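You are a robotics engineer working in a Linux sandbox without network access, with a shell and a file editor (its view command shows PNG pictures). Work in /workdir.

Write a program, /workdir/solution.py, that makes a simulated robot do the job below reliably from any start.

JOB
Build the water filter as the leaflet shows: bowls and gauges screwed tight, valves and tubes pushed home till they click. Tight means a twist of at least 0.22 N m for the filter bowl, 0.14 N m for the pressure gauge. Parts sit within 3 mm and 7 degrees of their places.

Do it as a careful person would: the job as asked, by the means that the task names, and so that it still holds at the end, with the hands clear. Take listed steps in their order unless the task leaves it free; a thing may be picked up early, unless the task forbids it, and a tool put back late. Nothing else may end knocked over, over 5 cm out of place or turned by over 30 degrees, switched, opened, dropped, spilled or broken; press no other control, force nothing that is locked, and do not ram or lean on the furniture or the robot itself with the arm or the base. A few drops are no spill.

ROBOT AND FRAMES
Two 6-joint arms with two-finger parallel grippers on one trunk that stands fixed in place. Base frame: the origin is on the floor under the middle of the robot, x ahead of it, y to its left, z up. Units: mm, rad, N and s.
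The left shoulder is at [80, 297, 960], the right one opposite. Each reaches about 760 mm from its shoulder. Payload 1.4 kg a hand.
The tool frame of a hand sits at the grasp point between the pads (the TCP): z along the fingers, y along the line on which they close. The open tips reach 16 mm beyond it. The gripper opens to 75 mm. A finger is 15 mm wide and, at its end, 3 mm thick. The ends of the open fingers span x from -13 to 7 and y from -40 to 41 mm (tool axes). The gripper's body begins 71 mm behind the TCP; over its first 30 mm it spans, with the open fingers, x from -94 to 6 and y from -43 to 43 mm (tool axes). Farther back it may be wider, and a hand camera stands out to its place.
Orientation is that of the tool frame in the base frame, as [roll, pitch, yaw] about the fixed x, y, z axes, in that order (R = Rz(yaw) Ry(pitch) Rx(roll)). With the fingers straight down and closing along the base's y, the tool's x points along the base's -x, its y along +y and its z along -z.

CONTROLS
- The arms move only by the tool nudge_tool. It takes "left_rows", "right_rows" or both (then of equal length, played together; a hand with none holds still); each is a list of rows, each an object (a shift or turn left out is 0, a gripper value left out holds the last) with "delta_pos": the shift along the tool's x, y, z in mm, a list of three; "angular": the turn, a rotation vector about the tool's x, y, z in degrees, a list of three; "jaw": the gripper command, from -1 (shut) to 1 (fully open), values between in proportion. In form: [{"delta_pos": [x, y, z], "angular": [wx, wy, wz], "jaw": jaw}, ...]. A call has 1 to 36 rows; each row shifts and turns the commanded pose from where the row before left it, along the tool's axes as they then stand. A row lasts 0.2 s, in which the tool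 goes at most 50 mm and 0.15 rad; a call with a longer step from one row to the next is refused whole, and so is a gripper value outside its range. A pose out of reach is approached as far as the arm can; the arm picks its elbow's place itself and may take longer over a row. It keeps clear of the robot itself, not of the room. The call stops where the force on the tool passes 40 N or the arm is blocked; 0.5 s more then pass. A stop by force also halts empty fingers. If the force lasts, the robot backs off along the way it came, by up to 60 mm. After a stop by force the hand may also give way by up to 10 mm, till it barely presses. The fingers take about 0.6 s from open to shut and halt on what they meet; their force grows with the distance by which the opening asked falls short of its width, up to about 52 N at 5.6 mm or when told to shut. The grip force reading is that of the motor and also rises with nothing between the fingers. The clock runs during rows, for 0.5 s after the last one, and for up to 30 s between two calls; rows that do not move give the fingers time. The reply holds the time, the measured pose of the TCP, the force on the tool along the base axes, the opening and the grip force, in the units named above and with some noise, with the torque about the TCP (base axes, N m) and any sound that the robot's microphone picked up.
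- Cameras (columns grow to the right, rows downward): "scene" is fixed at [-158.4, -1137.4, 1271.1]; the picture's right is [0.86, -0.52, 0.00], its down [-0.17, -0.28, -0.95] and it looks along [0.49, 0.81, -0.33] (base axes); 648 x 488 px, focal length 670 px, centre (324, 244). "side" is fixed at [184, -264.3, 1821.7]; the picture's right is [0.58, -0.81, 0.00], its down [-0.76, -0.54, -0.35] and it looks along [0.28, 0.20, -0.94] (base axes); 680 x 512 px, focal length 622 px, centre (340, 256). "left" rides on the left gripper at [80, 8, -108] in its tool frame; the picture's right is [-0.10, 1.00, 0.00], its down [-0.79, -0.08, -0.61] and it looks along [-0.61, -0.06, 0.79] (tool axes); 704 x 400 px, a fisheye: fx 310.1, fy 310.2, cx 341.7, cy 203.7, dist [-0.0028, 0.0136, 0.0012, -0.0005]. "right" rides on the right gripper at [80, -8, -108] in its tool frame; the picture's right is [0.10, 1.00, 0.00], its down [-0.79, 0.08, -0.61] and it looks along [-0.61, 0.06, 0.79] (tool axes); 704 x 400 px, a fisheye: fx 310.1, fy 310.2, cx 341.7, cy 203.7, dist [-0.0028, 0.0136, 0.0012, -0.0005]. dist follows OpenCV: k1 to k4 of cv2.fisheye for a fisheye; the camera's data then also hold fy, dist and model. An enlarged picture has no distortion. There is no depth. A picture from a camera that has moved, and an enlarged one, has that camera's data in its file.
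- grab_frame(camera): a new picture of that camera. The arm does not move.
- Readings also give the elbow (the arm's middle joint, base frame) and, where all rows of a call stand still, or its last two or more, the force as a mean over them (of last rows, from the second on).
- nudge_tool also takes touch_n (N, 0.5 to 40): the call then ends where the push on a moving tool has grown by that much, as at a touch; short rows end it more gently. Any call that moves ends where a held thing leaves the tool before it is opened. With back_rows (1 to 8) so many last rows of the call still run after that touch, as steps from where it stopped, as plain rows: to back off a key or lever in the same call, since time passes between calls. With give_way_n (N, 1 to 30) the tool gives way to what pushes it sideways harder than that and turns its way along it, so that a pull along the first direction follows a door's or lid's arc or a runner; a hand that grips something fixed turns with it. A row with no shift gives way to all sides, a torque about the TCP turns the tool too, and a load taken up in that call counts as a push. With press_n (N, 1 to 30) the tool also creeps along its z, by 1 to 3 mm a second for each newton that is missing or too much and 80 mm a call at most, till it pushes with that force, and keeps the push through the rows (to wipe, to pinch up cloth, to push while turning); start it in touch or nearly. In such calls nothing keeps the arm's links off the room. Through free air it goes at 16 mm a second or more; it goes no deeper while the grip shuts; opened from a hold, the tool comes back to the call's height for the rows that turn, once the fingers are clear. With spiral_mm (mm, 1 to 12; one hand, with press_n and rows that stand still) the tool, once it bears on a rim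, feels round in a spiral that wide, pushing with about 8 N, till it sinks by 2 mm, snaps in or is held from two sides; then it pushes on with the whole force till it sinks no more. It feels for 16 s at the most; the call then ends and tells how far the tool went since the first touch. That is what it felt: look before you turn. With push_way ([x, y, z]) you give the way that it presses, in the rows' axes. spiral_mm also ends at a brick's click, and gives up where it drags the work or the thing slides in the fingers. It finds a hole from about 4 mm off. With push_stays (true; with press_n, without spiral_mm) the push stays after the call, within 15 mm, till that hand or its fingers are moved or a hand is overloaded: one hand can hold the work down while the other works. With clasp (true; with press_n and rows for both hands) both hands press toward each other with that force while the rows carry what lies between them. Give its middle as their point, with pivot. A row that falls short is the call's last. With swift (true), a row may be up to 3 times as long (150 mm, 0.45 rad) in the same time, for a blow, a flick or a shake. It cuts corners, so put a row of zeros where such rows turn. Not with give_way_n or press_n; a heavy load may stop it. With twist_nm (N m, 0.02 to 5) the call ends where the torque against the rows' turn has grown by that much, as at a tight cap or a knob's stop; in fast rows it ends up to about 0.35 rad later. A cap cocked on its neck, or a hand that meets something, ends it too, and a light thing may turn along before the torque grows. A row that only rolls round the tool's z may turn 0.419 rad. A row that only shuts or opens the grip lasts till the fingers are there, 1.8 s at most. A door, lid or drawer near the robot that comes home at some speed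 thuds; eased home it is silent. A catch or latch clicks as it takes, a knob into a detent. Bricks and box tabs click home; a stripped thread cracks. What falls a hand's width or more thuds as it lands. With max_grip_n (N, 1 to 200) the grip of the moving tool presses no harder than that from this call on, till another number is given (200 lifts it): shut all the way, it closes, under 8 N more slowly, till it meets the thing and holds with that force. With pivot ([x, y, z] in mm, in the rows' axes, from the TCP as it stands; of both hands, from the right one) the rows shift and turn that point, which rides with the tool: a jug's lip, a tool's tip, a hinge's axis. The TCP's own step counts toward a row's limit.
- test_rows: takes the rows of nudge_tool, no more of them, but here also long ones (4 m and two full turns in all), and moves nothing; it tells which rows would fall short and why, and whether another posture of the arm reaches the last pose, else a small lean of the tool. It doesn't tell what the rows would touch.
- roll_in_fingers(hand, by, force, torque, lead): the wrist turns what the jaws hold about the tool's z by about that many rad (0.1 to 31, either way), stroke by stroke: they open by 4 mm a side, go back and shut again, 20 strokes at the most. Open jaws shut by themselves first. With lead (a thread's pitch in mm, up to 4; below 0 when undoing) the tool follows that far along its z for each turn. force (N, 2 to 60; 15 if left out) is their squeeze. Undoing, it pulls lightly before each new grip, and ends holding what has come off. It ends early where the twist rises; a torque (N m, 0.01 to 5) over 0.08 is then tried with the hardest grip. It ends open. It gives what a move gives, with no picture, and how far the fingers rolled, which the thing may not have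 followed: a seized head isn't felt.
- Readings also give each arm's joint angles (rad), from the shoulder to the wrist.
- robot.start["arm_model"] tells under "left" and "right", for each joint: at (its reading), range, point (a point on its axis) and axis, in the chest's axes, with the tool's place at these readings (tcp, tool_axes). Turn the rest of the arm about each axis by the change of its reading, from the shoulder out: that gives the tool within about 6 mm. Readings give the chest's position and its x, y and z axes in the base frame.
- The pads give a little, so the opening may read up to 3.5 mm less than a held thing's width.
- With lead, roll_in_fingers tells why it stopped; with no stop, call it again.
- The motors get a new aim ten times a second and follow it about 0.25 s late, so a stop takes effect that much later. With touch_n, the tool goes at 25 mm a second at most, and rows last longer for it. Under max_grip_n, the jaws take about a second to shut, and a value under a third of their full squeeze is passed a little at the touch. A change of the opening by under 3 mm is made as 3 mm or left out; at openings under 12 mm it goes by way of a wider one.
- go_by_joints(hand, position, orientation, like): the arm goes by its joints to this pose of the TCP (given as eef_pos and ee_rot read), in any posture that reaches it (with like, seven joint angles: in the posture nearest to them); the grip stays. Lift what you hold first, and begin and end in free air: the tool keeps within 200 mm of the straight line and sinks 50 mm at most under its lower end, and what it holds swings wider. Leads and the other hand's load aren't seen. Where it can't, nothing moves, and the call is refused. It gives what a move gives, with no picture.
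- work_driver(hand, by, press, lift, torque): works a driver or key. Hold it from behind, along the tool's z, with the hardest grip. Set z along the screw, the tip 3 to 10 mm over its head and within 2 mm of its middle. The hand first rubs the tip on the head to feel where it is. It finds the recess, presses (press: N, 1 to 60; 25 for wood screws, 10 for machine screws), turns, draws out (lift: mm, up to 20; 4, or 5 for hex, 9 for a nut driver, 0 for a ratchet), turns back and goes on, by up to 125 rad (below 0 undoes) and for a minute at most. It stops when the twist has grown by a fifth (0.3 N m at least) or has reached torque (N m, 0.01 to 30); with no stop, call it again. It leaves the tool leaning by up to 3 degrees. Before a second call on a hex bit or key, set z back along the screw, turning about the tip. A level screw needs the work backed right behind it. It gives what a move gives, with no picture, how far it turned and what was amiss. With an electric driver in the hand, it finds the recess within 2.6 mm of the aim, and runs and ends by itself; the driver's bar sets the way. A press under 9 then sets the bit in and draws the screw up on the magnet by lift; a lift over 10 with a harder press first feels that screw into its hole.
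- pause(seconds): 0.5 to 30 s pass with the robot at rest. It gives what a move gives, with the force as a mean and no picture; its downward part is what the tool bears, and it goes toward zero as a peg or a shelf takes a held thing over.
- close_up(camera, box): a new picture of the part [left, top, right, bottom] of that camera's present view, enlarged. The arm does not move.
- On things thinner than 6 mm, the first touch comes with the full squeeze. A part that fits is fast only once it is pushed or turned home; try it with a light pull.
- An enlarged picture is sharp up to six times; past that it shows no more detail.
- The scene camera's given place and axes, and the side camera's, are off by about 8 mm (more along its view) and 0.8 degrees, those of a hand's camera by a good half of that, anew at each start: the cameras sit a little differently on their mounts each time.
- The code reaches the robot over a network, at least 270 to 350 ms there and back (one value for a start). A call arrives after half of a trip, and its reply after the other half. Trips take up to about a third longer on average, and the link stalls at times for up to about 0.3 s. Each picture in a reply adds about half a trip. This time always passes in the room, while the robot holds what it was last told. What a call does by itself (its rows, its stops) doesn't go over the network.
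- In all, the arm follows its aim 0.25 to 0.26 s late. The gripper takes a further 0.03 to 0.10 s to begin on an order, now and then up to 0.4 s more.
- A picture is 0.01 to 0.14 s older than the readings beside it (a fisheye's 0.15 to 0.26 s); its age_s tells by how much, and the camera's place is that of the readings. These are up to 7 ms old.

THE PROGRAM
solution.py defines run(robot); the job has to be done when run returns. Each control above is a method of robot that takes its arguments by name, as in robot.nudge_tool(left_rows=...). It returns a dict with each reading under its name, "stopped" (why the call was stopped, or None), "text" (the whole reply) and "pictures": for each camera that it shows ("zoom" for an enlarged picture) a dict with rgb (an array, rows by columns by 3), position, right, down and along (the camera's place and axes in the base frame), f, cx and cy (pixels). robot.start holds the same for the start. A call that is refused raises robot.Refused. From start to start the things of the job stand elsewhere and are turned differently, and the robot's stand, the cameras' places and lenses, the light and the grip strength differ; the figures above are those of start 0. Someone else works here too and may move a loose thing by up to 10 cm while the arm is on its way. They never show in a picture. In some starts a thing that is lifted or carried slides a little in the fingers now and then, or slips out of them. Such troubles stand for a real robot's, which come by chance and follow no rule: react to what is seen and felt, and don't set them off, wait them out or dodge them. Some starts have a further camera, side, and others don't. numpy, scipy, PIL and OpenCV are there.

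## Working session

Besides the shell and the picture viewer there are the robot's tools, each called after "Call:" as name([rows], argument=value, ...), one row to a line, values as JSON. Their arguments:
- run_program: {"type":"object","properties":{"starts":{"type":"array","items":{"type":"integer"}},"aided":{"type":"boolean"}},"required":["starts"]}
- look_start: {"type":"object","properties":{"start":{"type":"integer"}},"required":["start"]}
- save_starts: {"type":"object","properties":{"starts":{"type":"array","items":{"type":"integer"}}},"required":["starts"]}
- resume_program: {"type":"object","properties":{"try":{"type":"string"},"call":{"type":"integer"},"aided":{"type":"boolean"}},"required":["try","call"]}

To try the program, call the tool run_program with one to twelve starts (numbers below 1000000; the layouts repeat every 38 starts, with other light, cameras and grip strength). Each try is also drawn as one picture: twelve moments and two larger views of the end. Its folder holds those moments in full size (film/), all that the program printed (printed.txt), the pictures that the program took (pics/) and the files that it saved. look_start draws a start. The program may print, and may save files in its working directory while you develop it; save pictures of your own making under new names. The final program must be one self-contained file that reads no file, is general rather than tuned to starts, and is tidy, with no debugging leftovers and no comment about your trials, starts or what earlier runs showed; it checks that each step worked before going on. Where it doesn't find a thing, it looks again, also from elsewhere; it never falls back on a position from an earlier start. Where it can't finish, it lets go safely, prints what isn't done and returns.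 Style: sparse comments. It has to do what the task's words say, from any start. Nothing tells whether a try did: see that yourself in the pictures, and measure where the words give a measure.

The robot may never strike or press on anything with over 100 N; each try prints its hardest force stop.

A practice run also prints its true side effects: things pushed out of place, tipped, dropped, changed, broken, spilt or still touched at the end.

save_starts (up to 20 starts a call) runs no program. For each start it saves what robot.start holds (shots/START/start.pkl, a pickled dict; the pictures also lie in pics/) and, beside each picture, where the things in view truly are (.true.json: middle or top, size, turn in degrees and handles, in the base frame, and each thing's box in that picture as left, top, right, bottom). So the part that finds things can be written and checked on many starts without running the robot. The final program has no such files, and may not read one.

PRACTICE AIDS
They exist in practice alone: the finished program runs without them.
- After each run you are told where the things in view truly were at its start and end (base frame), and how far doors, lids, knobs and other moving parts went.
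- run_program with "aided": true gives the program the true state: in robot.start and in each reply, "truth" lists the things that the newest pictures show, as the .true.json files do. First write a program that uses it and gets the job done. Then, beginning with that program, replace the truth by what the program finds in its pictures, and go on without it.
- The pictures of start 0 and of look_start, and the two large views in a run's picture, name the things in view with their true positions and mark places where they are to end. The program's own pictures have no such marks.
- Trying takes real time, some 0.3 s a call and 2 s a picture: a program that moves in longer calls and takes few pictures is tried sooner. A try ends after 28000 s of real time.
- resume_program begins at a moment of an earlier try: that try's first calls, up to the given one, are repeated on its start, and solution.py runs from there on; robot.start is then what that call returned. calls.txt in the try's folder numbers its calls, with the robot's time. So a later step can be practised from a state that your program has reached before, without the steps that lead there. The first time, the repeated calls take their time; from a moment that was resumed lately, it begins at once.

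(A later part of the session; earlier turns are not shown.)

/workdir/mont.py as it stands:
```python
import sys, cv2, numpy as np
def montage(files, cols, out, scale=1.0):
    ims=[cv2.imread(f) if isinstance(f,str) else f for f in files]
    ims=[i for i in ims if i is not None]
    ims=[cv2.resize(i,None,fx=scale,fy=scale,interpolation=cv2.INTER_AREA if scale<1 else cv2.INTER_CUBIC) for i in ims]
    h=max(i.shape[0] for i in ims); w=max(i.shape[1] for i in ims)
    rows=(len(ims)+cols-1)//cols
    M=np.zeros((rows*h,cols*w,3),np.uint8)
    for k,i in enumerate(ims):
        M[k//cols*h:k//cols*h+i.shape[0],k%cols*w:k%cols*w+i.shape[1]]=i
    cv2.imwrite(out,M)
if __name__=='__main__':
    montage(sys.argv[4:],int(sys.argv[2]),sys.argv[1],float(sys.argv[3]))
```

```bash
cd /workdir/dev; cat p5_bench.py; cat dv.py hooks.py show.py
```

```text
# ---------------------------------------------------------------- finding things and ways

def blobs(mask, least):
    _, _, stats, centres = cv2.connectedComponentsWithStats(mask.astype(np.uint8))
    return centres[1:][stats[1:, 4] >= least]


def closeness(view, paint):
    d, slack = view.tint - PAINT[paint].astype(np.float32), 0.09 + 0.25 * norm(PAINT[paint][:2])
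    return np.exp(-(d[..., 0] ** 2 + d[..., 1] ** 2) / float(2 * slack ** 2) - d[..., 2] ** 2 / 0.7)


def corners(centre, radius):
    return centre + radius * np.vstack([np.eye(3), -np.eye(3)])


def manifold_guesses(view):
    """Poses of the manifold that three evenly spaced blue spots suggest."""
    spots, guesses = view.on_level(blobs(closeness(view, 'blue') > 0.4, 6), 56.0)[:40], []
    for a, b in itertools.permutations(spots, 2):
        miss = norm(spots - (a + b) / 2).min()
        if 115 < norm(a - b) < 215 and miss < 8 and a[1] - b[1] > abs(a[0] - b[0]):
            yaw = np.arctan2(b[0] - a[0], a[1] - b[1])
            guesses.append((miss + abs(norm(a - b) - 160) / 6, shift(*(a + b)[:2] / 2) @ rz(yaw) @ shift(-NECKS[1][0])))
    return [T for _, T in sorted(guesses, key=lambda g: g[0])[:8]]


def guesses(view, kind, others, count):
    """The rest poses at which the picture's colours best suit this kind of part."""
    maps = {p: cv2.GaussianBlur(closeness(view, p), (0, 0), 2) for p in {probe[-1] for probe in kind.probes}}
    anything = cv2.dilate(np.max(list(maps.values()), 0), np.ones((9, 9)))
    x, y = grid(np.arange(BENCH_X[0] - 20, BENCH_X[1], 5.0), np.arange(BENCH_Y[0] - 20, BENCH_Y[1] + 20, 5.0))
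    poses, scores = [], []
    for rest in kind.rests:
        middle = apply(rest, [0, 0, kind.height / 2])
        p = np.c_[x, y, 0 * x] + middle
        uv = view.pixel(p)
        keep = view.shows(uv, 10) & (norm(p - view.T[:3, 3]) < 650)
        if kind is not GASKET:
            keep &= anything[tuple(np.clip(uv, 0, view.size - 1).astype(int).T[::-1])] > 0.4
        keep[keep] = clearance(p[keep, None], 0, others, -10) > 3
        for yaw in np.arange(0, 360, 360 if rest[2, 2] > 0.5 else 10) * DEG * keep.any():
            T = rz(yaw) @ rest
            side = unit(np.cross(view.T[:3, 3] - p[keep], T[:3, 2]))
            toward, score = np.cross(T[:3, 2], side), 0
            for *at, ahead, aside, weight, paint in kind.probes:
                uv = view.pixel(p[keep] - middle + apply(T, at) + ahead * toward + aside * side)
                score += weight * view.shows(uv) * maps[paint][tuple(np.clip(uv, 0, view.size - 1).astype(int).T[::-1])]
            best = np.argsort(-score)[:300]
            poses += list(shift(x[keep][best], y[keep][best]) @ T)
            scores += list(score[best] / sum(max(probe[-2], 0) for probe in kind.probes))
    chosen = []
    for k in np.argsort(scores)[::-1][:3000]:
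        if scores[k] < 0.22 or len(chosen) == count:
            break
        here = apply(poses[k], kind.middle)
        if all(norm(apply(T, kind.middle) - here) > 0.6 * kind.radius for T in chosen):
            chosen.append(poses[k])
    return chosen


def looseness(kind, T, mm):
    """How a resting part may be off: mostly along the bench, and turned if that shows."""
    spin = 0.01 if kind.round and abs(T[2, 2]) > 0.7 else min(1.5 * mm, 10)
    return spread([mm, mm, 0.4 + mm / 15], [0.3 + mm / 15, 0.3 + mm / 15, spin])


def lever_ways(kind, T):
    """The rest poses that look alike but for a valve's lever."""
    middle = apply(T, [0, 0, kind.height / 2])
    if kind.round:
        return [T]
    if abs(T[2, 2]) > 0.7:
        return [T @ rz(a) for a in HEADINGS[::2]]
    return [shift(*middle[:2]) @ rz(np.arctan2(T[1, 2], T[0, 2])) @ rest for rest in kind.rests[1:]]


class Bench:
    """What is known of the bench, and how the arms get about over it."""

    def __init__(self, robot):
        self.robot, self.rng = robot, np.random.default_rng(0)
        self.arms = [Arm(robot, 'left'), Arm(robot, 'right')]
        self.parts = [Part(k) for k in [GASKET] * 3 + [BOWL] * 3 + VALVES + TUBES + CARTRIDGES[::-1] + [GAUGE] * 2]
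        self.leaflet = LEAFLET.at(shift(85))
        self.furniture = [MANIFOLD, self.leaflet]
        self.floor = 130.0

    def bodies(self, *leave):
        return self.furniture + [p for p in self.parts if p.T is not None and p not in leave]

    def obstacles(self, arm, *leave):
        other = self.arms[arm is self.arms[0]].frames(self.arms[arm is self.arms[0]].q)
        limbs = [Body([], other[-1], [box((-125, 105), (-65, 65), (-215, 16), 'any')]),
                 Body([], other[2], [Rod(60, 0, FORE + 40, 'any')])]
        trunk = Body([], arm.base(arm.x) @ inv(arm.nominal), [box((-150, 130), (-200, 200), (700, 1400), 'any')])
        return self.bodies(*leave) + limbs + [trunk, WALL]

    # ---- ways

    def room(self, arm, q, gap=None):
        return clearance(*arm.balls(q, gap, arm.load), self.obstacles(arm), self.floor)

    def route(self, arm, goal, gap):
        """Joint waypoints to the goal that keep clear of everything."""
        ends = np.array([arm.q, goal])
        tips, tight = arm.frames(ends)[-1][:, :3, 3], self.room(arm, ends, gap) - 1.5

        def clear(a, b):
            q = np.linspace(a, b, int(abs(b - a).max() / 0.04) + 2)
            need = (tight + 0.2 * norm(arm.frames(q)[-1][:, None, :3, 3] - tips)).min(1)
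            return all((self.room(arm, q[k::3], gap) >= np.minimum(need[k::3], 22)).all() for k in range(min(3, len(q))))

        if clear(*ends):
            return [goal]
        for noise in (0.08, 0.25, 0.5):
            raised = np.c_[ends[:, 0], [[-0.25, 1.35, 1.3, 0, 0]] * 2]
            vias = ends + self.rng.uniform(0.1, 1, (24, 2, 1)) * (raised - ends) * self.rng.uniform(0.3, 1, (24, 2, 6))
            vias = np.clip(vias + self.rng.normal(0, noise, vias.shape), LOW + 0.1, HIGH - 0.1)
            near = [list(itertools.islice((v for v in sorted(vias[:, k], key=lambda v: norm(v - ends[k])) if clear(ends[k], v)), 8))
                    for k in (0, 1)]
            ways = [[a, goal] for a in near[0]] + [[arm.q, b] for b in near[1]] + [[a, b] for a in near[0] for b in near[1]]
            for a, b in sorted(ways, key=lambda w: norm(np.diff([arm.q, *w, goal], axis=0)).sum()):
                if clear(a, b):
                    return [a, b, goal]
        raise Trouble('no free way')

    def travel(self, arm, goal, gap=None):
        """Moves to joint angles; the fingers take the given opening on the way."""
        way = self.route(arm, goal, None if gap is None else max(gap, arm.gap))
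        if arm.follow(way, 28.0 if arm.load else 36.0, gap=gap):
            raise Trouble('the arm met something on its way')

    def rest_pose(self, arm):
        return np.array([0.75 * arm.side, -0.3, 1.6, 1.35, 0, 0])

    def use(self, arm):
        """Takes the other arm out of the way."""
        other = self.arms[arm is self.arms[0]]
        if abs(other.q - self.rest_pose(other)).max() > 0.1:
            self.travel(other, self.rest_pose(other))

    def face(self, arm, target, distance, whim=0.3):
        """Moves to a pose from which the camera has a free view of the target; whim makes it vary."""
        self.use(arm)
        n, rand = 500, self.rng.uniform
        out = target - arm.base(arm.x)[:3, 3]
        T = aim(np.arctan2(out[1], out[0]) + rand(-1, 1, n), rand(-0.2, 1.0, n), rand(-1.2, 1.2, n))
        sight = (T @ arm.mount @ rx(rand(0.2, 0.5, n)))[:, :3, 2]
        eyes = target - sight * distance * rand(0.9, 1.3, (n, 1))
        T[:, :3, 3] = eyes - T[:, :3, :3] @ arm.mount[:3, 3]
        q = arm.joints(T)
        cost = 2 * sight[:, 2] + 0.15 * norm(q - arm.q) + norm(eyes - target) / distance + rand(0, whim, n)
        cost[(slack(q) < 0.15) | (sight[:, 2] > -0.4)] = np.inf
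        for k in np.argsort(cost)[:min(60, np.isfinite(cost).sum())]:
            if self.room(arm, q[k:k + 1], OPEN)[0] > 24 and cast(eyes[k], sight[k:k + 1], self.bodies())[0] > norm(eyes[k] - target) - 70:
                return self.travel(arm, q[k])
        raise Trouble('no place to look from')

    # ---- seeing

    def fix(self, arm, view, pivot):
        """Corrects the arm's pose by what the picture shows of the manifold."""
        marks = [MANIFOLD] + [p for p in self.parts if p.fitted and p.kind is BOWL]
        others = [b for b in self.bodies() if b not in marks] + arm.own()
        fit = view.fit(marks, others, pivot, 2 * arm.doubt(view, pivot) + spread(1, 0.2))
        if fit.share < 0.45 or fit.count < 25:
            return False
        arm.learn(view, pivot, fit, spread(0.25, 0.08))
        return True

    def around(self, arm, part, T):
        """What may hide the part or lie behind it; a tube stands in something."""
        foot = [STUMP.at(shift(*T[:2, 3]))] if part.kind in TUBES and T[2, 2] > 0.7 and T[2, 3] > 2 else []
        return self.bodies(part) + arm.own() + foot

    def see(self, arm, view, part, poses, least=0.45):
        """Takes the best of these poses for the part, if the picture bears it out."""
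        best = None
        for T in poses:
            pivot, noise = apply(T, part.middle), looseness(part.kind, T, part.doubt)
            prior = 2 * arm.doubt(view, pivot) + noise + spread(1.0, 0.5)
            fit = view.fit([part.at(T)], self.around(arm, part, T), pivot, prior)
            apart = clearance((pivot + fit.step[:3])[None, None], 0, self.bodies(part), -10)[0] > 1
            if apart and fit.share > least and fit.count > 40 and (not best or fit.share > best[0].share):
                best = fit, T, pivot, noise
        if best:
            fit, T, pivot, noise = best
            part.T = motion(arm.learn(view, pivot, fit, noise + spread(0.5, 0.5)), pivot) @ T
            part.T = self.right_way(view, part, part.T, self.around(arm, part, T))
        return best is not None

    def right_way(self, view, part, T, others):
        """Tells a valve's ends apart by its lever, which reaches farther toward the lower one."""
        if part.sure:
            return T
        ways = [T, T @ shift(z=part.kind.height) @ rx(np.pi)]
        kept, flipped = (view.agreement(part.at(way), others)[1] for way in ways)
        part.sure = abs(kept - flipped) > 8
        return ways[int(flipped > kept + 2)]

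    def first_sight(self, arm):
        """Finds the manifold with this arm's camera, and the camera's colour balance."""
        view = arm.look(corners(np.zeros(3), 400))
        pixels = view.rgb[::4, ::4].reshape(-1, 3)
        bright = pixels[np.argsort(-pixels.min(1))[:len(pixels) // 25]]
        view.recolour(170 / np.median(bright, 0))
        fits = [(view.fit([MANIFOLD.at(T)], [LEAFLET.at(T @ shift(85))] + arm.own(), T[:3, 3], spread(18, 4)), T)
                for T in manifold_guesses(view)]
        fit, T = max(fits, key=lambda f: f[0].count * f[0].share, default=(Fit(), None))
        if fit.share < 0.5 or fit.count < 40:
            return False
        step, info = between(np.eye(4), motion(fit.step, T[:3, 3]) @ T), inv(spread(4, 1))
        arm.learn(view, np.zeros(3), Fit(step, info=info, pull=info @ step), spread(1, 0.2))
        uv = view.pixel([(-40, y, DECK) for y in range(-120, 121, 8)])
        arm.balance = view.balance * 182 / np.quantile(sample(view.rgb, uv[None])[0], 0.6, 0)
        return True

    def see_fingers(self, arm, view):
        tool = copy.copy(view)
        tool.T, tool.ground = arm.eye(arm.x), 'any'
        H = arm.seeming(arm.eye, tool.T, np.zeros(3), arm.x)[1]
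        fit = tool.fit([hand_body(arm.gap).at(np.eye(4))], [], np.zeros(3), 2 * H @ arm.P @ H.T + spread(0.7, 0.2))
        if fit.share > 0.5:
            arm.learn(tool, np.zeros(3), fit, spread(0.8, 1.0), arm.eye)
            view.T = arm.camera(arm.x)
        return fit.share > 0.5

    def calibrate(self, arm):
        self.use(arm)
        for heading, shoulder in [(-0.55, -0.3), (-0.3, -0.45), (-0.85, -0.4), (-0.5, 0.0), (0.0, -0.5)]:
            self.travel(arm, np.array([heading * arm.side, shoulder, 1.35 - shoulder, 1.4, 0, 0]), OPEN)
            if self.first_sight(arm):
                break
        else:
            raise Trouble('the manifold is not to be seen')
        fixes = fingers = 0
        for _ in range(14):
            self.face(arm, np.array([0, self.rng.uniform(-60, 60), 30]), 300, 3.0)
            view = arm.look(np.vstack([corners(np.zeros(3), 130), corners(arm.T[:3, 3], 45)]))
            fingers += self.see_fingers(arm, view)
            fixes += self.fix(arm, view, np.zeros(3))
            if fixes >= 6 and fingers >= 2:
                break
        if fixes < 4:
            raise Trouble('the manifold is not seen well enough')
        self.see_leaflet(arm, arm.look(np.array([(60, -260, 0), (60, 260, 0), (170, 0, 130)])))

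    def search(self, arm, view, wanted, least):
        """Looks for these parts in a wide picture, and makes sure of each in an enlarged one."""
        for kind in dict.fromkeys(p.kind for p in wanted):
            missing, found = [p for p in wanted if p.kind is kind and p.T is None], []
            for T in guesses(view, kind, self.bodies(), len(missing) + 3) if missing else []:
                pivot = apply(T, kind.middle)
                fit = view.fit([kind.at(T)], self.around(arm, missing[0], T), pivot, arm.doubt(view, pivot) + looseness(kind, T, 7))
                if fit.share > least - 0.1 and fit.count > 12:
                    found.append((fit.share, motion(fit.step * [1, 1, 0, 0, 0, 1], pivot) @ T))
            for _, T in sorted(found, key=lambda f: -f[0]):
                if missing and clearance(apply(T, [[kind.middle]]), 0, self.bodies(), -10)[0] > 1:
                    missing[0].doubt, missing[0].sure = 5.0, kind.round
                    closer = arm.look(corners(apply(T, kind.middle), 1.2 * kind.radius + 15))
                    if self.see(arm, closer, missing[0], lever_ways(kind, T), least):
                        missing.pop(0)

    def survey(self, near=None, rounds=4):
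        """Looks over the bench until every part is found."""
        wanted = [p for p in self.parts if p.T is None]
        places = np.array([(x, y * s, 20) for s in (1, -1) for x, y in ((-120, 110), (-130, 380), (110, 390))], float)
        if near is not None:
            places = np.vstack([[*near[:2], 20], places[np.argsort(norm(places - near))]])
        self.floor = 130.0
        for turn, place in itertools.product(range(rounds), places):
            if all(p.T is not None for p in wanted):
                break
            arm = self.arms[int(place[1] < 0)]
            with contextlib.suppress(Trouble):
                self.face(arm, place, 360 - 30 * turn, 0.3 + turn)
                self.search(arm, arm.look(corners(place, 220)), wanted, max(0.6 - 0.06 * turn, 0.45))
        self.floor = 0.0

    def find_furniture(self):
        """Places the rack under the gaskets and the holder round the tubes, and finds the leaflet."""
        for body, kinds, across in ((RACK, [GASKET], 90), (HOLDER, TUBES, 0)):
            spots = [p.T[:3, 3] for p in self.parts if p.kind in kinds and p.T is not None and p.T[2, 3] > 2]
            if len(spots) > 1:
                a, b = max(itertools.combinations(spots, 2), key=lambda ends: norm(ends[0] - ends[1]))
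                self.furniture.append(body.at(shift(*(a + b)[:2] / 2) @ rz(np.arctan2(b[1] - a[1], b[0] - a[0]) + across * DEG)))

    def see_leaflet(self, arm, view):
        pivot = self.leaflet.T[:3, 3]
        fit = view.fit([self.leaflet], [MANIFOLD] + arm.own(), pivot, spread([6, 20, 0.3], [0.1, 0.1, 2]))
        if fit.share > 0.5 and fit.count > 25:
            self.leaflet.T = motion(fit.step * [1, 1, 0, 0, 0, 1], pivot) @ self.leaflet.T


import glob, os, pickle, sys, time
_here=os.path.dirname(os.path.abspath(__file__))
for _f in sorted(glob.glob(_here+'/p[0-9]*.py')):
    exec(compile(open(_f).read(),_f,'exec'))
sys.path.insert(0,_here+'/..')
from mont import montage
np.set_printoptions(suppress=True,precision=2,linewidth=170)
def camT(p):
    T=np.eye(4); T[:3,:3]=Rotation.from_matrix(np.array([p['right'],p['down'],p['along']]).T).as_matrix(); T[:3,3]=p['position']; return T
def draw(view,bodies,others=(),im=None,label=None):
    im=np.clip(view.rgb[:,:,::-1],0,255).astype(np.uint8).copy() if im is None else im
    P,s,a,b=view.edges(bodies,others)
    if len(P):
        off,like,n=view.offsets(P,s,a,b,3)
        for uv,o,l in zip(view.pixel(P),off,like):
            cv2.circle(im,tuple(int(x) for x in np.round(uv*16)),20,(0,255,0) if abs(o)<1.5 and l>0.35 else (255,0,255),-1,cv2.LINE_AA,4)
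    if label is not None: cv2.putText(im,str(label),(5,25),0,0.8,(0,255,255),2)
    return im
import dv, os, time, pickle, functools
from dv import *
class S: n=0; calls=0; t0=time.time(); sim=0; truth=None; M=None; pic=None; fits=[]; quiet=False; lastview=None; bench=None
def say(*a): print(f'[{S.calls:4d} {time.time()-S.t0:5.0f}s]',*a,flush=True)
def d6(d): return (np.asarray(d)/[1,1,1,DEG,DEG,DEG]).round(1)
class Spy:
    def __init__(s,robot):
        s.r=robot; s.start=robot.start; s.Refused=robot.Refused; os.makedirs('rec',exist_ok=True); s.took(robot.start)
    def took(s,r):
        if 'truth' in r:
            S.truth=r['truth']
            g=[t['centre'] for t in r['truth'] if 'gasket' in t['name']]
            if S.M is None and len(g)==3: S.M=np.mean(g,0)*[1,1,0]+[150,0,740]
    def __getattr__(s,name):
        def call(**kw):
            r=getattr(s.r,name)(**kw); S.calls+=1; s.took(r)
            if r.get('stopped'): say('   STOP',name,str(r['stopped'])[:200])
            if 'sound' in r: say('   SOUND',r['sound'])
            if name=='close_up': S.pic=r['pictures']['zoom']
            return r
        return call
def flush():
    if S.lastview is None: return
    v,meta=S.lastview; S.lastview=None
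    meta['fits']=S.fits; S.fits=[]; meta['T1']=v.T; meta['balance']=v.balance
    pickle.dump(meta,open(f'rec/{meta["n"]:04d}.pkl','wb'))
def hook(cls,name):
    def deco(f):
        old=getattr(cls,name); setattr(cls,name,lambda *a,**k: f(old,*a,**k)); return f
    return deco
@hook(Arm,'look')
def _(old,arm,*a,**k):
    flush(); v=old(arm,*a,**k); p=S.pic
    S.lastview=v,dict(n=S.calls,pic={k:x for k,x in p.items() if k!='rgb'},jpg=cv2.imencode('.jpg',p['rgb'][:,:,::-1],[cv2.IMWRITE_JPEG_QUALITY,96,cv2.IMWRITE_JPEG_SAMPLING_FACTOR,cv2.IMWRITE_JPEG_SAMPLING_FACTOR_444])[1],
        T0=v.T,hand=arm.name,tool=arm.T,gap=arm.gap,truth=S.truth,M=S.M,q=arm.q,x=arm.x,P=arm.P,parts=[(q.kind.name,q.T,q.fitted) for q in S.bench.parts] if S.bench else None)
    return v
@hook(View,'fit')
def _(old,v,bodies,others,pivot,prior,*a,**k):
    F=old(v,bodies,others,pivot,prior,*a,**k)
    P,s,pa,pb=v.edges([b.at(motion(F.step,pivot)@b.T) for b in bodies],others)
    name=next((k.name for k in KINDS if k.solids is bodies[0].solids),'manifold' if bodies[0].solids is MANIFOLD.solids else 'other')
    if len(P):
        off,like,n=v.offsets(P,s,pa,pb,3); S.fits.append((name,F.share,F.count,v.pixel(P).astype(np.float32),(abs(off)<1.3+v.f/1500)&(like>0.35)))
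    if not S.quiet: say(f'      fit {name} share {F.share:.2f} n {F.count} step',d6(F.step),'sd',d6(np.sqrt(np.diag(prior))),f'f {v.f:.0f}')
    return F
KINDS=[GASKET,BOWL,GAUGE,*CARTRIDGES,*VALVES,*TUBES]
def compare(part):
    if S.truth is None or S.M is None or part.T is None: return ''
    c=apply(part.T,[0,0,part.kind.height/2]); ts=[t for t in S.truth if part.kind.name in t['name']]
    if not ts: return 'no truth'
    t=min(ts,key=lambda t:norm(np.array(t['centre'])-S.M-c))
    return f"err {(c-(np.array(t['centre'])-S.M)).round(1)} yaw {np.arctan2(part.T[1,2],part.T[0,2])/DEG:.0f}/{t['yaw']} tilt {np.arccos(np.clip(part.T[2,2],-1,1))/DEG:.1f}/{t['tilt']}"
@hook(Bench,'see')
def _(old,b,arm,view,part,*a,**k):
    r=old(b,arm,view,part,*a,**k); say('   see',part.kind.name,r,(part.centre.round(1),compare(part)) if r else ''); return r
@hook(Bench,'__init__')
def _(old,b,*a): old(b,*a); S.bench=b
@hook(Bench,'route')
def _(old,b,*a):
    t=time.time(); r=old(b,*a)
    if time.time()-t>0.5 or len(r)>1: say('   route',len(r),f'{time.time()-t:.1f}s')
    return r
def state(arm): return ' '.join(f'{n} {(arm.x[s]/([1,1,1,DEG,DEG,DEG] if n in("base","mount") else DEG)).round(2)}' for n,s in dict(base=BASE,off=OFFSET,sag=SAG,lash=LASH,mount=MOUNT).items())
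import io
REG=[*KINDS,*[k.solids for k in KINDS],*[k.hull for k in KINDS],MANIFOLD,LEAFLET.solids,LEAFLET.hull,RACK.solids,HOLDER.solids]
def save(b):
    class P(pickle.Pickler):
        def persistent_id(s,o):
            if isinstance(o,Spy): return -1
            return next((i for i,r in enumerate(REG) if r is o),None) if isinstance(o,(list,Body)) else None
    for a in b.arms: a.reply={k:v for k,v in a.reply.items() if k!='pictures'}
    with open(f'state{S.calls:04d}.pkl','wb') as f: P(f).dump((b,S.calls,S.M))
def restore(path,robot=None):
    class U(pickle.Unpickler):
        def persistent_load(s,i): return robot if i==-1 else REG[i]
    b,S.calls,S.M=U(open(path,'rb')).load(); S.bench=b
    for p in b.parts: Body.__init__(p,p.kind.solids,p.T,p.kind.hull)
    return b
import sys,pickle,glob,cv2,numpy as np
sys.path.insert(0,'/workdir')
from mont import montage
# show.py RUN cols scale ids...   (an id picks the last picture at or before that call; suffix r = raw)
def load(f):
    d=pickle.load(open(f,'rb')); d['pic']['rgb']=cv2.imdecode(d['jpg'],1)[:,:,::-1].copy(); return d
def files(run): return sorted(glob.glob(glob.glob(f'/workdir/runs/{run}*')[0]+'/rec/*.pkl'))
if __name__=='__main__':
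    ims=[]
    for a in sys.argv[4:]:
        run,a=a.split(':') if ':' in a else (sys.argv[1],a)
        f=[f for f in files(run) if int(f[-8:-4])<=int(a.rstrip('r'))][-1]; d=load(f)
        im=np.clip(d['pic']['rgb']*np.float32(d['balance'])*1.15,0,255).astype(np.uint8)[:,:,::-1].copy()
        if not a.endswith('r'):
            best={}
            for x in d['fits']:
                if x[0] not in best or x[1]>best[x[0]][1] or x[0]=='manifold': best[x[0]]=x
            for k,(name,share,count,uv,ok) in enumerate(best.values()):
                for p,o in zip(uv,ok): cv2.circle(im,tuple(int(x) for x in np.round(p*16)),22,(0,255,0) if o else (255,0,255),-1,cv2.LINE_AA,4)
                cv2.putText(im,f'{name} {share:.2f} {count}',(5,55+22*k),0,0.65,(0,255,255),2)
        cv2.putText(im,f'{d["n"]} {d["hand"]}',(5,28),0,0.9,(0,255,255),2); ims.append(im)
    montage(ims,int(sys.argv[2]),'/tmp/m.png',float(sys.argv[3]))
```

View /workdir/start0/pics/000_side.png

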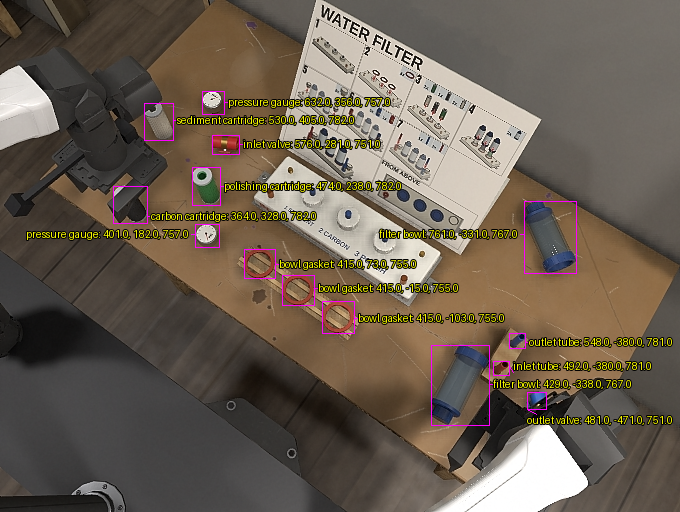

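View /workdir/start0/pics/000_scene.png

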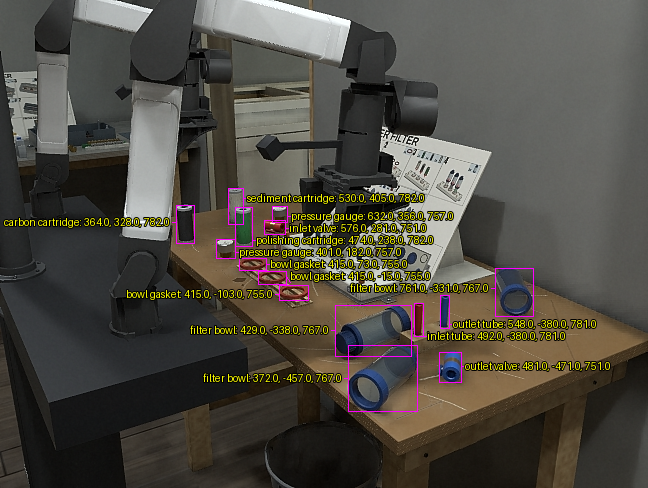

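Call:
run_program(starts=[38,39,40,41], aided=true)

```text
start 38: the program ran to its end; ended at 172 s after 102 calls; force stops 0; side effects: none; picture: runs/011_start38/film.png
truly, at the start (base frame, mm): bowl gasket middle [415.0, 73.0, 755.0], turned -90.0 degrees; sediment cartridge middle [530.0, 405.0, 782.0], turned 81.0 degrees; bowl gasket middle [415.0, -15.0, 755.0], turned -90.0 degrees; carbon cartridge middle [364.0, 328.0, 782.0], turned 160.0 degrees; bowl gasket middle [415.0, -103.0, 755.0], turned -90.0 degrees; polishing cartridge middle [474.0, 238.0, 782.0], turned -152.0 degrees; filter bowl middle [761.0, -331.0, 767.0], turned 51.0 degrees; filter bowl middle [372.0, -457.0, 767.0], turned 25.0 degrees; filter bowl middle [429.0, -338.0, 767.0], turned -175.0 degrees; pressure gauge middle [401.0, 182.0, 757.0], turned 7.0 degrees; inlet valve middle [576.0, 281.0, 751.0], turned -152.0 degrees; inlet tube middle [492.0, -380.0, 781.0], turned -90.0 degrees; pressure gauge middle [632.0, 356.0, 757.0], turned 103.0 degrees; outlet valve middle [481.0, -471.0, 751.0], turned 135.0 degrees; outlet tube middle [548.0, -380.0, 781.0], turned -90.0 degrees
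truly, at the end (base frame, mm): bowl gasket middle [415.0, 73.0, 755.0], turned -90.0 degrees; sediment cartridge middle [530.0, 405.0, 782.0], turned 81.0 degrees; bowl gasket middle [415.0, -15.0, 755.0], turned -90.0 degrees; carbon cartridge middle [364.0, 328.0, 782.0], turned 160.0 degrees; bowl gasket middle [415.0, -103.0, 755.0], turned -90.0 degrees; polishing cartridge middle [474.0, 238.0, 782.0], turned -152.0 degrees; filter bowl middle [761.0, -331.0, 767.0], turned 51.0 degrees; filter bowl middle [372.0, -457.0, 767.0], turned 25.0 degrees; filter bowl middle [429.0, -338.0, 767.0], turned -175.0 degrees; pressure gauge middle [401.0, 182.0, 757.0], turned 7.0 degrees; inlet valve middle [576.0, 281.0, 751.0], turned -152.0 degrees; inlet tube middle [492.0, -380.0, 781.0], turned -90.0 degrees; pressure gauge middle [632.0, 356.0, 757.0], turned 103.0 degrees; outlet valve middle [481.0, -471.0, 751.0], turned 135.0 degrees; outlet tube middle [548.0, -380.0, 781.0], turned -90.0 degrees
tep [14.1  7.1  2.4 -0.1 -0.  -0.9] sd [ 7.6  7.5  2.5  0.8  0.8 10. ] f 399
[ 102   174s]       fit bowl share 0.11 n 13 step [-1.7  1.4 -0.3  0.   0.1  3. ] sd [ 7.6  7.4  2.3  0.8  0.8 10. ] f 399
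[ 102   174s]       fit bowl share 0.06 n 6 step [10.2 -0.1  2.4 -0.  -0.1  6.7] sd [ 7.6  7.5  2.9  0.8  0.8 10. ] f 399
[ 102   174s]       fit bowl share 0.13 n 14 step [23.4 -4.3  3.9  0.2 -0.2 -0.6] sd [ 7.6  7.5  2.5  0.8  0.8 10. ] f 399
[ 102   174s]       fit bowl share 0.12 n 14 step [28.8 -0.8  1.5  0.2  0.1  0.1] sd [7.6 7.3 1.7 0.8 0.8 0.2] f 399
[ 102   174s]       fit outlet tube share 0.25 n 11 step [ 4.9 -4.9  1.1 -0.  -0.2  2.5] sd [ 7.6  7.5  2.5  0.8  0.8 10. ] f 399
[ 102   174s]       fit outlet tube share 0.39 n 17 step [-12.    3.5  -2.7  -0.    0.4   1.9] sd [ 7.6  7.5  2.6  0.8  0.8 10. ] f 399
[ 102   174s]       fit outlet tube share 0.17 n 8 step [ 2.9 -1.5  0.5 -0.  -0.1 -4.8] sd [ 7.6  7.5  2.4  0.8  0.8 10. ] f 399
[ 102   174s]       fit outlet tube share 0.27 n 12 step [ 7.6 -2.1  1.3  0.  -0.1  8.3] sd [ 7.6  7.5  2.5  0.8  0.8 10. ] f 399
[ 102   174s] RES gasket [-151.3   -0.5   14.9] err [-1.3 -0.5 -0.1] yaw 33/-90.0 tilt 0.5/0 True
[ 102   174s] RES gasket [-150.5  -89.2    6.3] err [-0.5 -1.2 -8.7] yaw 76/-90.0 tilt 1.6/0 True
[ 102   174s] RES gasket [-150.6   89.2    7.5] err [-0.6  1.2 -7.5] yaw 145/-90.0 tilt 1.2/0 True
[ 102   174s] RES bowl [-137.  -324.6   26.5] err [-2.  -1.7 -0.5] yaw -176/-175.0 tilt 89.4/91 True
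[ 102   174s] RES bowl None  True
[ 102   174s] RES bowl None  True
[ 102   174s] RES inlet valve [ 18.9 303.    7.1] err [1.5 3.1 0.3] yaw -63/-152.0 tilt 90.3/90 False
[ 102   174s] RES outlet valve [ -90.8 -454.6    8.7] err [-1.9 -4.2  2. ] yaw -135/135.0 tilt 89.8/90 True
[ 102   174s] RES inlet tube [ -77.5 -366.3   41.3] err [-4.5 -1.3  0.3] yaw 102/-90.0 tilt 0.2/0 True
[ 102   174s] RES outlet tube None  True
[ 102   174s] RES polishing cartridge [-92.6 253.7  43.1] err [-1.6  0.7  1.1] yaw -70/-152.0 tilt 0.7/0 True
[ 102   174s] RES carbon cartridge [-200.6  350.5   43.4] err [0.4 7.5 1.4] yaw -36/160.0 tilt 1.1/0 True
[ 102   174s] RES sediment cartridge [-37.1 424.9  42.6] err [-2.1  4.9  0.6] yaw -74/81.0 tilt 0.9/0 True
[ 102   174s] RES gauge [-164.   199.7   12.8] err [-0.   2.7 -2.7] yaw -11/7.0 tilt 1.1/0 True
[ 102   174s] RES gauge [ 65.9 371.9  14.9] err [-1.1  0.9 -0.6] yaw 15/103.0 tilt 0.7/0 True
[ 102   174s] RES [[[1.0, 76.88], [0.03, 3.67]], [[-1.0, -150.54], [-0.0, -0.1]]]

start 39: the program crashed; ended at 53 s after 27 calls; force stops 0; side effects: none; picture: runs/011_start39/film.png
truly, at the start (base frame, mm): bowl gasket middle [415.0, 173.0, 755.0], turned -90.0 degrees; sediment cartridge middle [430.0, 405.0, 782.0], turned 173.0 degrees; bowl gasket middle [415.0, 85.0, 755.0], turned -90.0 degrees; carbon cartridge middle [368.0, 260.0, 782.0], turned -136.0 degrees; bowl gasket middle [415.0, -3.0, 755.0], turned -90.0 degrees; polishing cartridge middle [519.0, 492.0, 782.0], turned -70.0 degrees; filter bowl middle [368.0, -351.0, 767.0], turned 0.0 degrees; filter bowl middle [441.0, -165.0, 767.0], turned -39.0 degrees; filter bowl middle [691.0, -197.0, 767.0], turned 144.0 degrees; pressure gauge middle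 [446.0, 270.0, 757.0], turned 8.0 degrees; inlet valve middle [371.0, 490.0, 751.0], turned -59.0 degrees; inlet tube middle [492.0, -280.0, 781.0], turned -90.0 degrees; pressure gauge middle [567.0, 399.0, 757.0], turned 127.0 degrees; outlet valve middle [489.0, -42.0, 751.0], turned -2.0 degrees; outlet tube middle [548.0, -280.0, 781.0], turned -90.0 degrees
truly, at the end (base frame, mm): bowl gasket middle [415.0, 173.0, 755.0], turned -90.0 degrees; sediment cartridge middle [430.0, 405.0, 782.0], turned 173.0 degrees; bowl gasket middle [415.0, 85.0, 755.0], turned -90.0 degrees; carbon cartridge middle [368.0, 260.0, 782.0], turned -136.0 degrees; bowl gasket middle [415.0, -3.0, 755.0], turned -90.0 degrees; polishing cartridge middle [519.0, 492.0, 782.0], turned -70.0 degrees; filter bowl middle [368.0, -351.0, 767.0], turned 0.0 degrees; filter bowl middle [441.0, -165.0, 767.0], turned -39.0 degrees; filter bowl middle [691.0, -197.0, 767.0], turned 144.0 degrees; pressure gauge middle [446.0, 270.0, 757.0], turned 8.0 degrees; inlet valve middle [371.0, 490.0, 751.0], turned -59.0 degrees; inlet tube middle [492.0, -280.0, 781.0], turned -90.0 degrees; pressure gauge middle [567.0, 399.0, 757.0], turned 127.0 degrees; outlet valve middle [489.0, -42.0, 751.0], turned -2.0 degrees; outlet tube middle [548.0, -280.0, 781.0], turned -90.0 degrees
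  1.2 -0.1 -0.1  0.2] sd [2.9 3.  1.8 0.5 0.6 0.4] f 888
[  16    24s]       fit other share 0.66 n 91 step [ 0.1 -0.1 -0.  -0.1 -0.1  0.1] sd [0.9 0.9 1.  0.3 0.3 0.6] f 429
[  16    24s]       fit manifold share 0.96 n 223 step [ 1.   0.6  0.9 -0.1 -0.1  0.1] sd [2.7 2.4 1.8 0.3 0.4 0.3] f 429
[  19    29s]       fit other share 0.48 n 69 step [ 0.1 -0.1 -0.  -0.  -0.1  0.1] sd [0.9 0.9 1.  0.3 0.3 0.6] f 430
[  19    29s]       fit manifold share 0.94 n 164 step [-1.1 -0.4 -0.7  0.   0.1 -0.1] sd [2.9 2.9 1.8 0.5 0.6 0.3] f 430
[  22    32s]       fit other share 0.60 n 92 step [ 0.2 -0.1  0.1 -0.1 -0.   0.1] sd [0.9 0.9 1.  0.3 0.3 0.6] f 482
[  22    32s]       fit manifold share 0.96 n 158 step [ 0.2  2.7 -0.6  0.2 -0.   0.2] sd [2.  2.1 1.6 0.4 0.4 0.3] f 482
[  23    33s]       fit other share 0.79 n 56 step [ 9.3 -3.8  0.  -0.   0.   0. ] sd [ 6.  20.   0.3  0.1  0.1  2. ] f 328
[  23    33s] base [-12.32 -78.82   0.46  -0.03   0.15  -0.09] off [-0.06  0.66 -0.24  3.46 -0.4   2.4 ] sag [ 0.    0.02 -0.02  0.34  0.72  0.  ] lash [-0.16 -0.04  0.    0.01 -0.08 -0.06] mount [ 2.42  4.56  0.92 -0.63 -0.21 -0.15]
[  27    39s]       fit manifold share 0.88 n 197 step [ 24.5  16.9 -23.8  -5.1  -0.2  -6. ] sd [18. 18. 18.  4.  4.  4.] f 468
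Traceback (most recent call last):
  File "solution.py", line 8, in run
    b.calibrate(arm); say(state(arm))
    ~~~~~~~~~~~^^^^^
  File "/workdir/dev/p5_bench.py", line 239, in calibrate
    self.face(arm, np.array([0, self.rng.uniform(-60, 60), 30]), 300, 3.0)
    ~~~~~~~~~^^^^^^^^^^^^^^^^^^^^^^^^^^^^^^^^^^^^^^^^^^^^^^^^^^^^^^^^^^^^^
  File "/workdir/dev/p5_bench.py", line 157, in face
    return self.travel(arm, q[k])
           ~~~~~~~~~~~^^^^^^^^^^^
  File "/workdir/dev/p5_bench.py", line 130, in travel
    way = self.route(arm, goal, None if gap is None else max(gap, arm.gap))
  File "/workdir/dev/hooks.py", line 29, in <lambda>
    old=getattr(cls,name); setattr(cls,name,lambda *a,**k: f(old,*a,**k)); return f
                                                           ~^^^^^^^^^^^^
  File "/workdir/dev/hooks.py", line 60, in _
    t=time.time(); r=old(b,*a)
                     ~~~^^^^^^
  File "/workdir/dev/p5_bench.py", line 126, in route
    raise Trouble('no free way')
dv.Trouble: no free way

start 40: the program ran to its end; ended at 175 s after 102 calls; force stops 0; side effects: none; picture: runs/011_start40/film.png
truly, at the start (base frame, mm): bowl gasket middle [365.0, 123.0, 755.0], turned -90.0 degrees; sediment cartridge middle [658.0, 301.0, 782.0], turned 30.0 degrees; bowl gasket middle [365.0, 35.0, 755.0], turned -90.0 degrees; carbon cartridge middle [500.0, 386.0, 782.0], turned -176.0 degrees; bowl gasket middle [365.0, -53.0, 755.0], turned -90.0 degrees; polishing cartridge middle [377.0, 223.0, 782.0], turned -150.0 degrees; filter bowl middle [351.0, -217.0, 767.0], turned 61.0 degrees; filter bowl middle [393.0, -431.0, 767.0], turned -105.0 degrees; filter bowl middle [632.0, -299.0, 767.0], turned -82.0 degrees; pressure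 gauge middle [578.0, 433.0, 757.0], turned 112.0 degrees; inlet valve middle [316.0, 227.0, 751.0], turned -9.0 degrees; inlet tube middle [442.0, -330.0, 781.0], turned -90.0 degrees; pressure gauge middle [550.0, 298.0, 757.0], turned 110.0 degrees; outlet valve middle [328.0, -411.0, 751.0], turned 19.0 degrees; outlet tube middle [498.0, -330.0, 781.0], turned -90.0 degrees
truly, at the end (base frame, mm): bowl gasket middle [365.0, 123.0, 755.0], turned -90.0 degrees; sediment cartridge middle [658.0, 301.0, 782.0], turned 30.0 degrees; bowl gasket middle [365.0, 35.0, 755.0], turned -90.0 degrees; carbon cartridge middle [500.0, 386.0, 782.0], turned -176.0 degrees; bowl gasket middle [365.0, -53.0, 755.0], turned -90.0 degrees; polishing cartridge middle [377.0, 223.0, 782.0], turned -150.0 degrees; filter bowl middle [351.0, -217.0, 767.0], turned 61.0 degrees; filter bowl middle [393.0, -431.0, 767.0], turned -105.0 degrees; filter bowl middle [632.0, -299.0, 767.0], turned -82.0 degrees; pressure gauge middle [578.0, 433.0, 757.0], turned 112.0 degrees; inlet valve middle [316.0, 227.0, 751.0], turned -9.0 degrees; inlet tube middle [442.0, -330.0, 781.0], turned -90.0 degrees; pressure gauge middle [550.0, 298.0, 757.0], turned 110.0 degrees; outlet valve middle [328.0, -411.0, 751.0], turned 19.0 degrees; outlet tube middle [498.0, -330.0, 781.0], turned -90.0 degrees
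6.8 -10.4  -0.5  -0.1  -0.    6.2] sd [ 7.6  7.4  1.6  0.8  0.8 10. ] f 332
[ 100   172s]       fit bowl share 0.24 n 12 step [ 1.9 -0.2  0.1 -0.  -0.   2.8] sd [ 7.6  7.4  2.5  0.8  0.8 10. ] f 332
[ 101   173s]       fit bowl share 0.48 n 42 step [ 0.2 -0.8  2.6  0.2 -0.4 -1.6] sd [6.5 6.1 2.4 0.9 1.  7.5] f 505
[ 101   173s]    see bowl False 
[ 101   173s]       fit outlet tube share 0.94 n 31 step [ 1.3 -5.6 -0.4  0.   0.  -0. ] sd [7.5 7.4 1.8 0.8 0.8 0.2] f 332
[ 101   173s]       fit outlet tube share 0.24 n 10 step [21.3 -5.3 -0.3 -0.1 -0.3  1.3] sd [ 7.6  7.4  1.6  0.8  0.8 10. ] f 332
[ 101   173s]       fit outlet tube share 0.21 n 9 step [-2.5  3.8  0.1  0.   0.   2.4] sd [ 7.6  7.4  1.6  0.8  0.8 10. ] f 332
[ 101   173s]       fit outlet tube share 0.15 n 6 step [ 7.8 -6.5 -0.2  0.  -0.   0. ] sd [7.5 7.4 1.6 0.8 0.8 0.2] f 332
[ 102   174s]       fit outlet tube share 0.40 n 29 step [-0.7  1.6  0.2  0.1 -0.1  0. ] sd [6.4 6.1 2.6 0.9 1.  0.6] f 1728
[ 102   174s]    see outlet tube False 
[ 102   174s] RES gasket [-149.7   89.    14.3] err [ 0.3  1.  -0.7] yaw -33/-90.0 tilt 0.3/0 True
[ 102   174s] RES gasket [-150.   -86.9   14.9] err [ 0.   1.1 -0.1] yaw 42/-90.0 tilt 0.4/0 True
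[ 102   174s] RES gasket [-149.2   -1.1    6.6] err [ 0.8 -1.1 -8.4] yaw 95/-90.0 tilt 2.3/0 True
[ 102   174s] RES bowl [ 114.9 -334.4   26.5] err [-2.  -1.3 -0.5] yaw -82/-82.0 tilt 90.4/91 True
[ 102   174s] RES bowl [-168.  -253.7   26.1] err [-3.5 -0.9 -0.9] yaw 61/61.0 tilt 91.8/91 True
[ 102   174s] RES bowl None  True
[ 102   174s] RES inlet valve [-194.4  193.1    8.8] err [-2.6  2.8  2.1] yaw 80/-9.0 tilt 89.9/90 True
[ 102   174s] RES outlet valve [-186.2 -447.6    8.7] err [-6.3 -3.6  1.9] yaw 109/19.0 tilt 90.0/90 True
[ 102   174s] RES inlet tube [ -76.1 -366.3   41.5] err [-3.1 -1.3  0.5] yaw 111/-90.0 tilt 0.2/0 True
[ 102   174s] RES outlet tube None  True
[ 102   174s] RES polishing cartridge [-138.6  188.9   44.1] err [-0.6  0.9  2.1] yaw -61/-150.0 tilt 0.3/0 True
[ 102   174s] RES carbon cartridge [-16.2 351.8  42.7] err [-1.2  0.8  0.7] yaw -120/-176.0 tilt 0.2/0 True
[ 102   174s] RES sediment cartridge [139.3 265.4  42.4] err [-3.7 -0.6  0.4] yaw -123/30.0 tilt 0.5/0 True
[ 102   174s] RES gauge [ 36.4 264.6  13.9] err [ 1.4  1.6 -1.6] yaw 8/110.0 tilt 0.5/0 True
[ 102   174s] RES gauge [ 64.3 398.7  14.3] err [ 1.3  0.7 -1.2] yaw -45/112.0 tilt 0.6/0 True
[ 102   174s] RES [[[1.0, 86.16], [-0.03, -16.28]], [[1.0, -149.86], [-0.0, 1.03]]]

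start 41: the program ran to its end; ended at 164 s after 100 calls; force stops 0; side effects: none; picture: runs/011_start41/film.png
truly, at the start (base frame, mm): bowl gasket middle [365.0, 73.0, 755.0], turned -90.0 degrees; sediment cartridge middle [477.0, 387.0, 782.0], turned -14.0 degrees; bowl gasket middle [365.0, -15.0, 755.0], turned -90.0 degrees; carbon cartridge middle [409.0, 202.0, 782.0], turned -73.0 degrees; bowl gasket middle [365.0, -103.0, 755.0], turned -90.0 degrees; polishing cartridge middle [301.0, 312.0, 782.0], turned 3.0 degrees; filter bowl middle [361.0, -469.0, 767.0], turned 143.0 degrees; filter bowl middle [324.0, -341.0, 767.0], turned -166.0 degrees; filter bowl middle [539.0, -248.0, 767.0], turned 163.0 degrees; pressure gauge middle [551.0, 189.0, 757.0], turned -168.0 degrees; inlet valve middle [327.0, 213.0, 751.0], turned -163.0 degrees; inlet tube middle [442.0, -380.0, 781.0], turned -90.0 degrees; pressure gauge middle [356.0, 412.0, 757.0], turned 0.0 degrees; outlet valve middle [370.0, -205.0, 751.0], turned -128.0 degrees; outlet tube middle [498.0, -380.0, 781.0], turned -90.0 degrees
truly, at the end (base frame, mm): bowl gasket middle [365.0, 73.0, 755.0], turned -90.0 degrees; sediment cartridge middle [477.0, 387.0, 782.0], turned -14.0 degrees; bowl gasket middle [365.0, -15.0, 755.0], turned -90.0 degrees; carbon cartridge middle [409.0, 202.0, 782.0], turned -73.0 degrees; bowl gasket middle [365.0, -103.0, 755.0], turned -90.0 degrees; polishing cartridge middle [301.0, 312.0, 782.0], turned 3.0 degrees; filter bowl middle [361.0, -469.0, 767.0], turned 143.0 degrees; filter bowl middle [324.0, -341.0, 767.0], turned -166.0 degrees; filter bowl middle [539.0, -248.0, 767.0], turned 163.0 degrees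; pressure gauge middle [551.0, 189.0, 757.0], turned -168.0 degrees; inlet valve middle [327.0, 213.0, 751.0], turned -163.0 degrees; inlet tube middle [442.0, -380.0, 781.0], turned -90.0 degrees; pressure gauge middle [356.0, 412.0, 757.0], turned 0.0 degrees; outlet valve middle [370.0, -205.0, 751.0], turned -128.0 degrees; outlet tube middle [498.0, -380.0, 781.0], turned -90.0 degrees
.4  0.8  0.8 10. ] f 331
[  96   165s]       fit bowl share 0.01 n 1 step [ -0.3  -8.    0.   -0.1  -0.  -11.3] sd [ 7.1  7.1  1.2  0.8  0.8 10. ] f 331
[  99   168s]       fit bowl share 0.81 n 88 step [-1.3 -3.2 -0.   0.   0.   3.5] sd [ 7.3  7.2  1.4  0.8  0.8 10. ] f 331
[  99   169s]       fit bowl share 0.03 n 2 step [ 4.9 -4.   0.1 -0.1 -0.1 -0. ] sd [7.3 7.2 1.2 0.8 0.8 0.2] f 331
[  99   169s]       fit bowl share 0.13 n 8 step [23.4 -1.4 -0.1 -0.1 -0.   0. ] sd [7.3 7.2 1.3 0.8 0.8 0.2] f 331
[  99   169s]       fit bowl share 0.12 n 6 step [-4.5 -2.1 -0.4 -0.   0.1 -2.4] sd [ 7.3  7.2  1.5  0.8  0.8 10. ] f 331
[ 100   170s]       fit bowl share 0.75 n 95 step [ 0.1 -0.  -0.1  0.1 -0.   0. ] sd [6.  5.6 2.  0.9 0.9 7.5] f 400
[ 100   170s]    see bowl True (array([-150.6, -458.9,   27. ]), 'err [ 2.7 -4.3 -0. ] yaw 144/143.0 tilt 90.0/91')
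[ 100   170s] RES gasket [-152.    88.8    6. ] err [-2.   0.8 -9. ] yaw 76/-90.0 tilt 1.3/0 True
[ 100   170s] RES gasket [-151.5  -86.5   13.2] err [-1.5  1.5 -1.8] yaw -21/-90.0 tilt 0.3/0 True
[ 100   170s] RES gasket [-151.6   -2.9    5.5] err [-1.6 -2.9 -9.5] yaw 74/-90.0 tilt 1.5/0 True
[ 100   170s] RES bowl [-188.7 -330.    26.9] err [ 1.4 -4.3 -0.1] yaw -166/-166.0 tilt 90.5/91 True
[ 100   170s] RES bowl [  27.7 -234.9   26.2] err [ 2.8 -1.7 -0.9] yaw 163/163.0 tilt 91.4/91 True
[ 100   170s] RES bowl [-150.6 -458.9   27. ] err [ 2.7 -4.3 -0. ] yaw 144/143.0 tilt 90.0/91 True
[ 100   170s] RES inlet valve [-192.7  228.4    7.9] err [2.5 2.1 1.1] yaw -73/-163.0 tilt 90.2/90 True
[ 100   170s] RES outlet valve [-149.8 -188.5    7.8] err [0.1 7.  1.1] yaw -38/-128.0 tilt 90.2/90 False
[ 100   170s] RES inlet tube [ -71.8 -368.9   41.4] err [ 1.2 -3.9  0.4] yaw -168/-90.0 tilt 0.1/0 True
[ 100   170s] RES outlet tube [ -16.1 -368.9   41.4] err [ 0.9 -3.9  0.4] yaw 124/-90.0 tilt 0.2/0 True
[ 100   170s] RES polishing cartridge [-213.2  330.    42.3] err [0.8 3.  0.3] yaw 8/3.0 tilt 0.5/0 True
[ 100   170s] RES carbon cartridge [-106.4  216.8   42.4] err [-0.4 -0.2  0.4] yaw -3/-73.0 tilt 0.2/0 True
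[ 100   170s] RES sediment cartridge [-40.6 404.2  42.7] err [-2.6  2.2  0.7] yaw -95/-14.0 tilt 0.6/0 True
[ 100   170s] RES gauge [ 37.9 204.1  12.9] err [ 1.9  0.1 -2.6] yaw -7/-168.0 tilt 0.6/0 True
[ 100   170s] RES gauge [-160.3  428.1   16.9] err [-1.3  1.1  1.4] yaw -133/0.0 tilt 0.4/0 True
[ 100   170s] RES [[[1.0, 95.36], [0.0, 2.43]], [[1.0, -151.75], [0.0, 1.1]], [[1.0, -43.89], [-0.0, -368.96]]]
```

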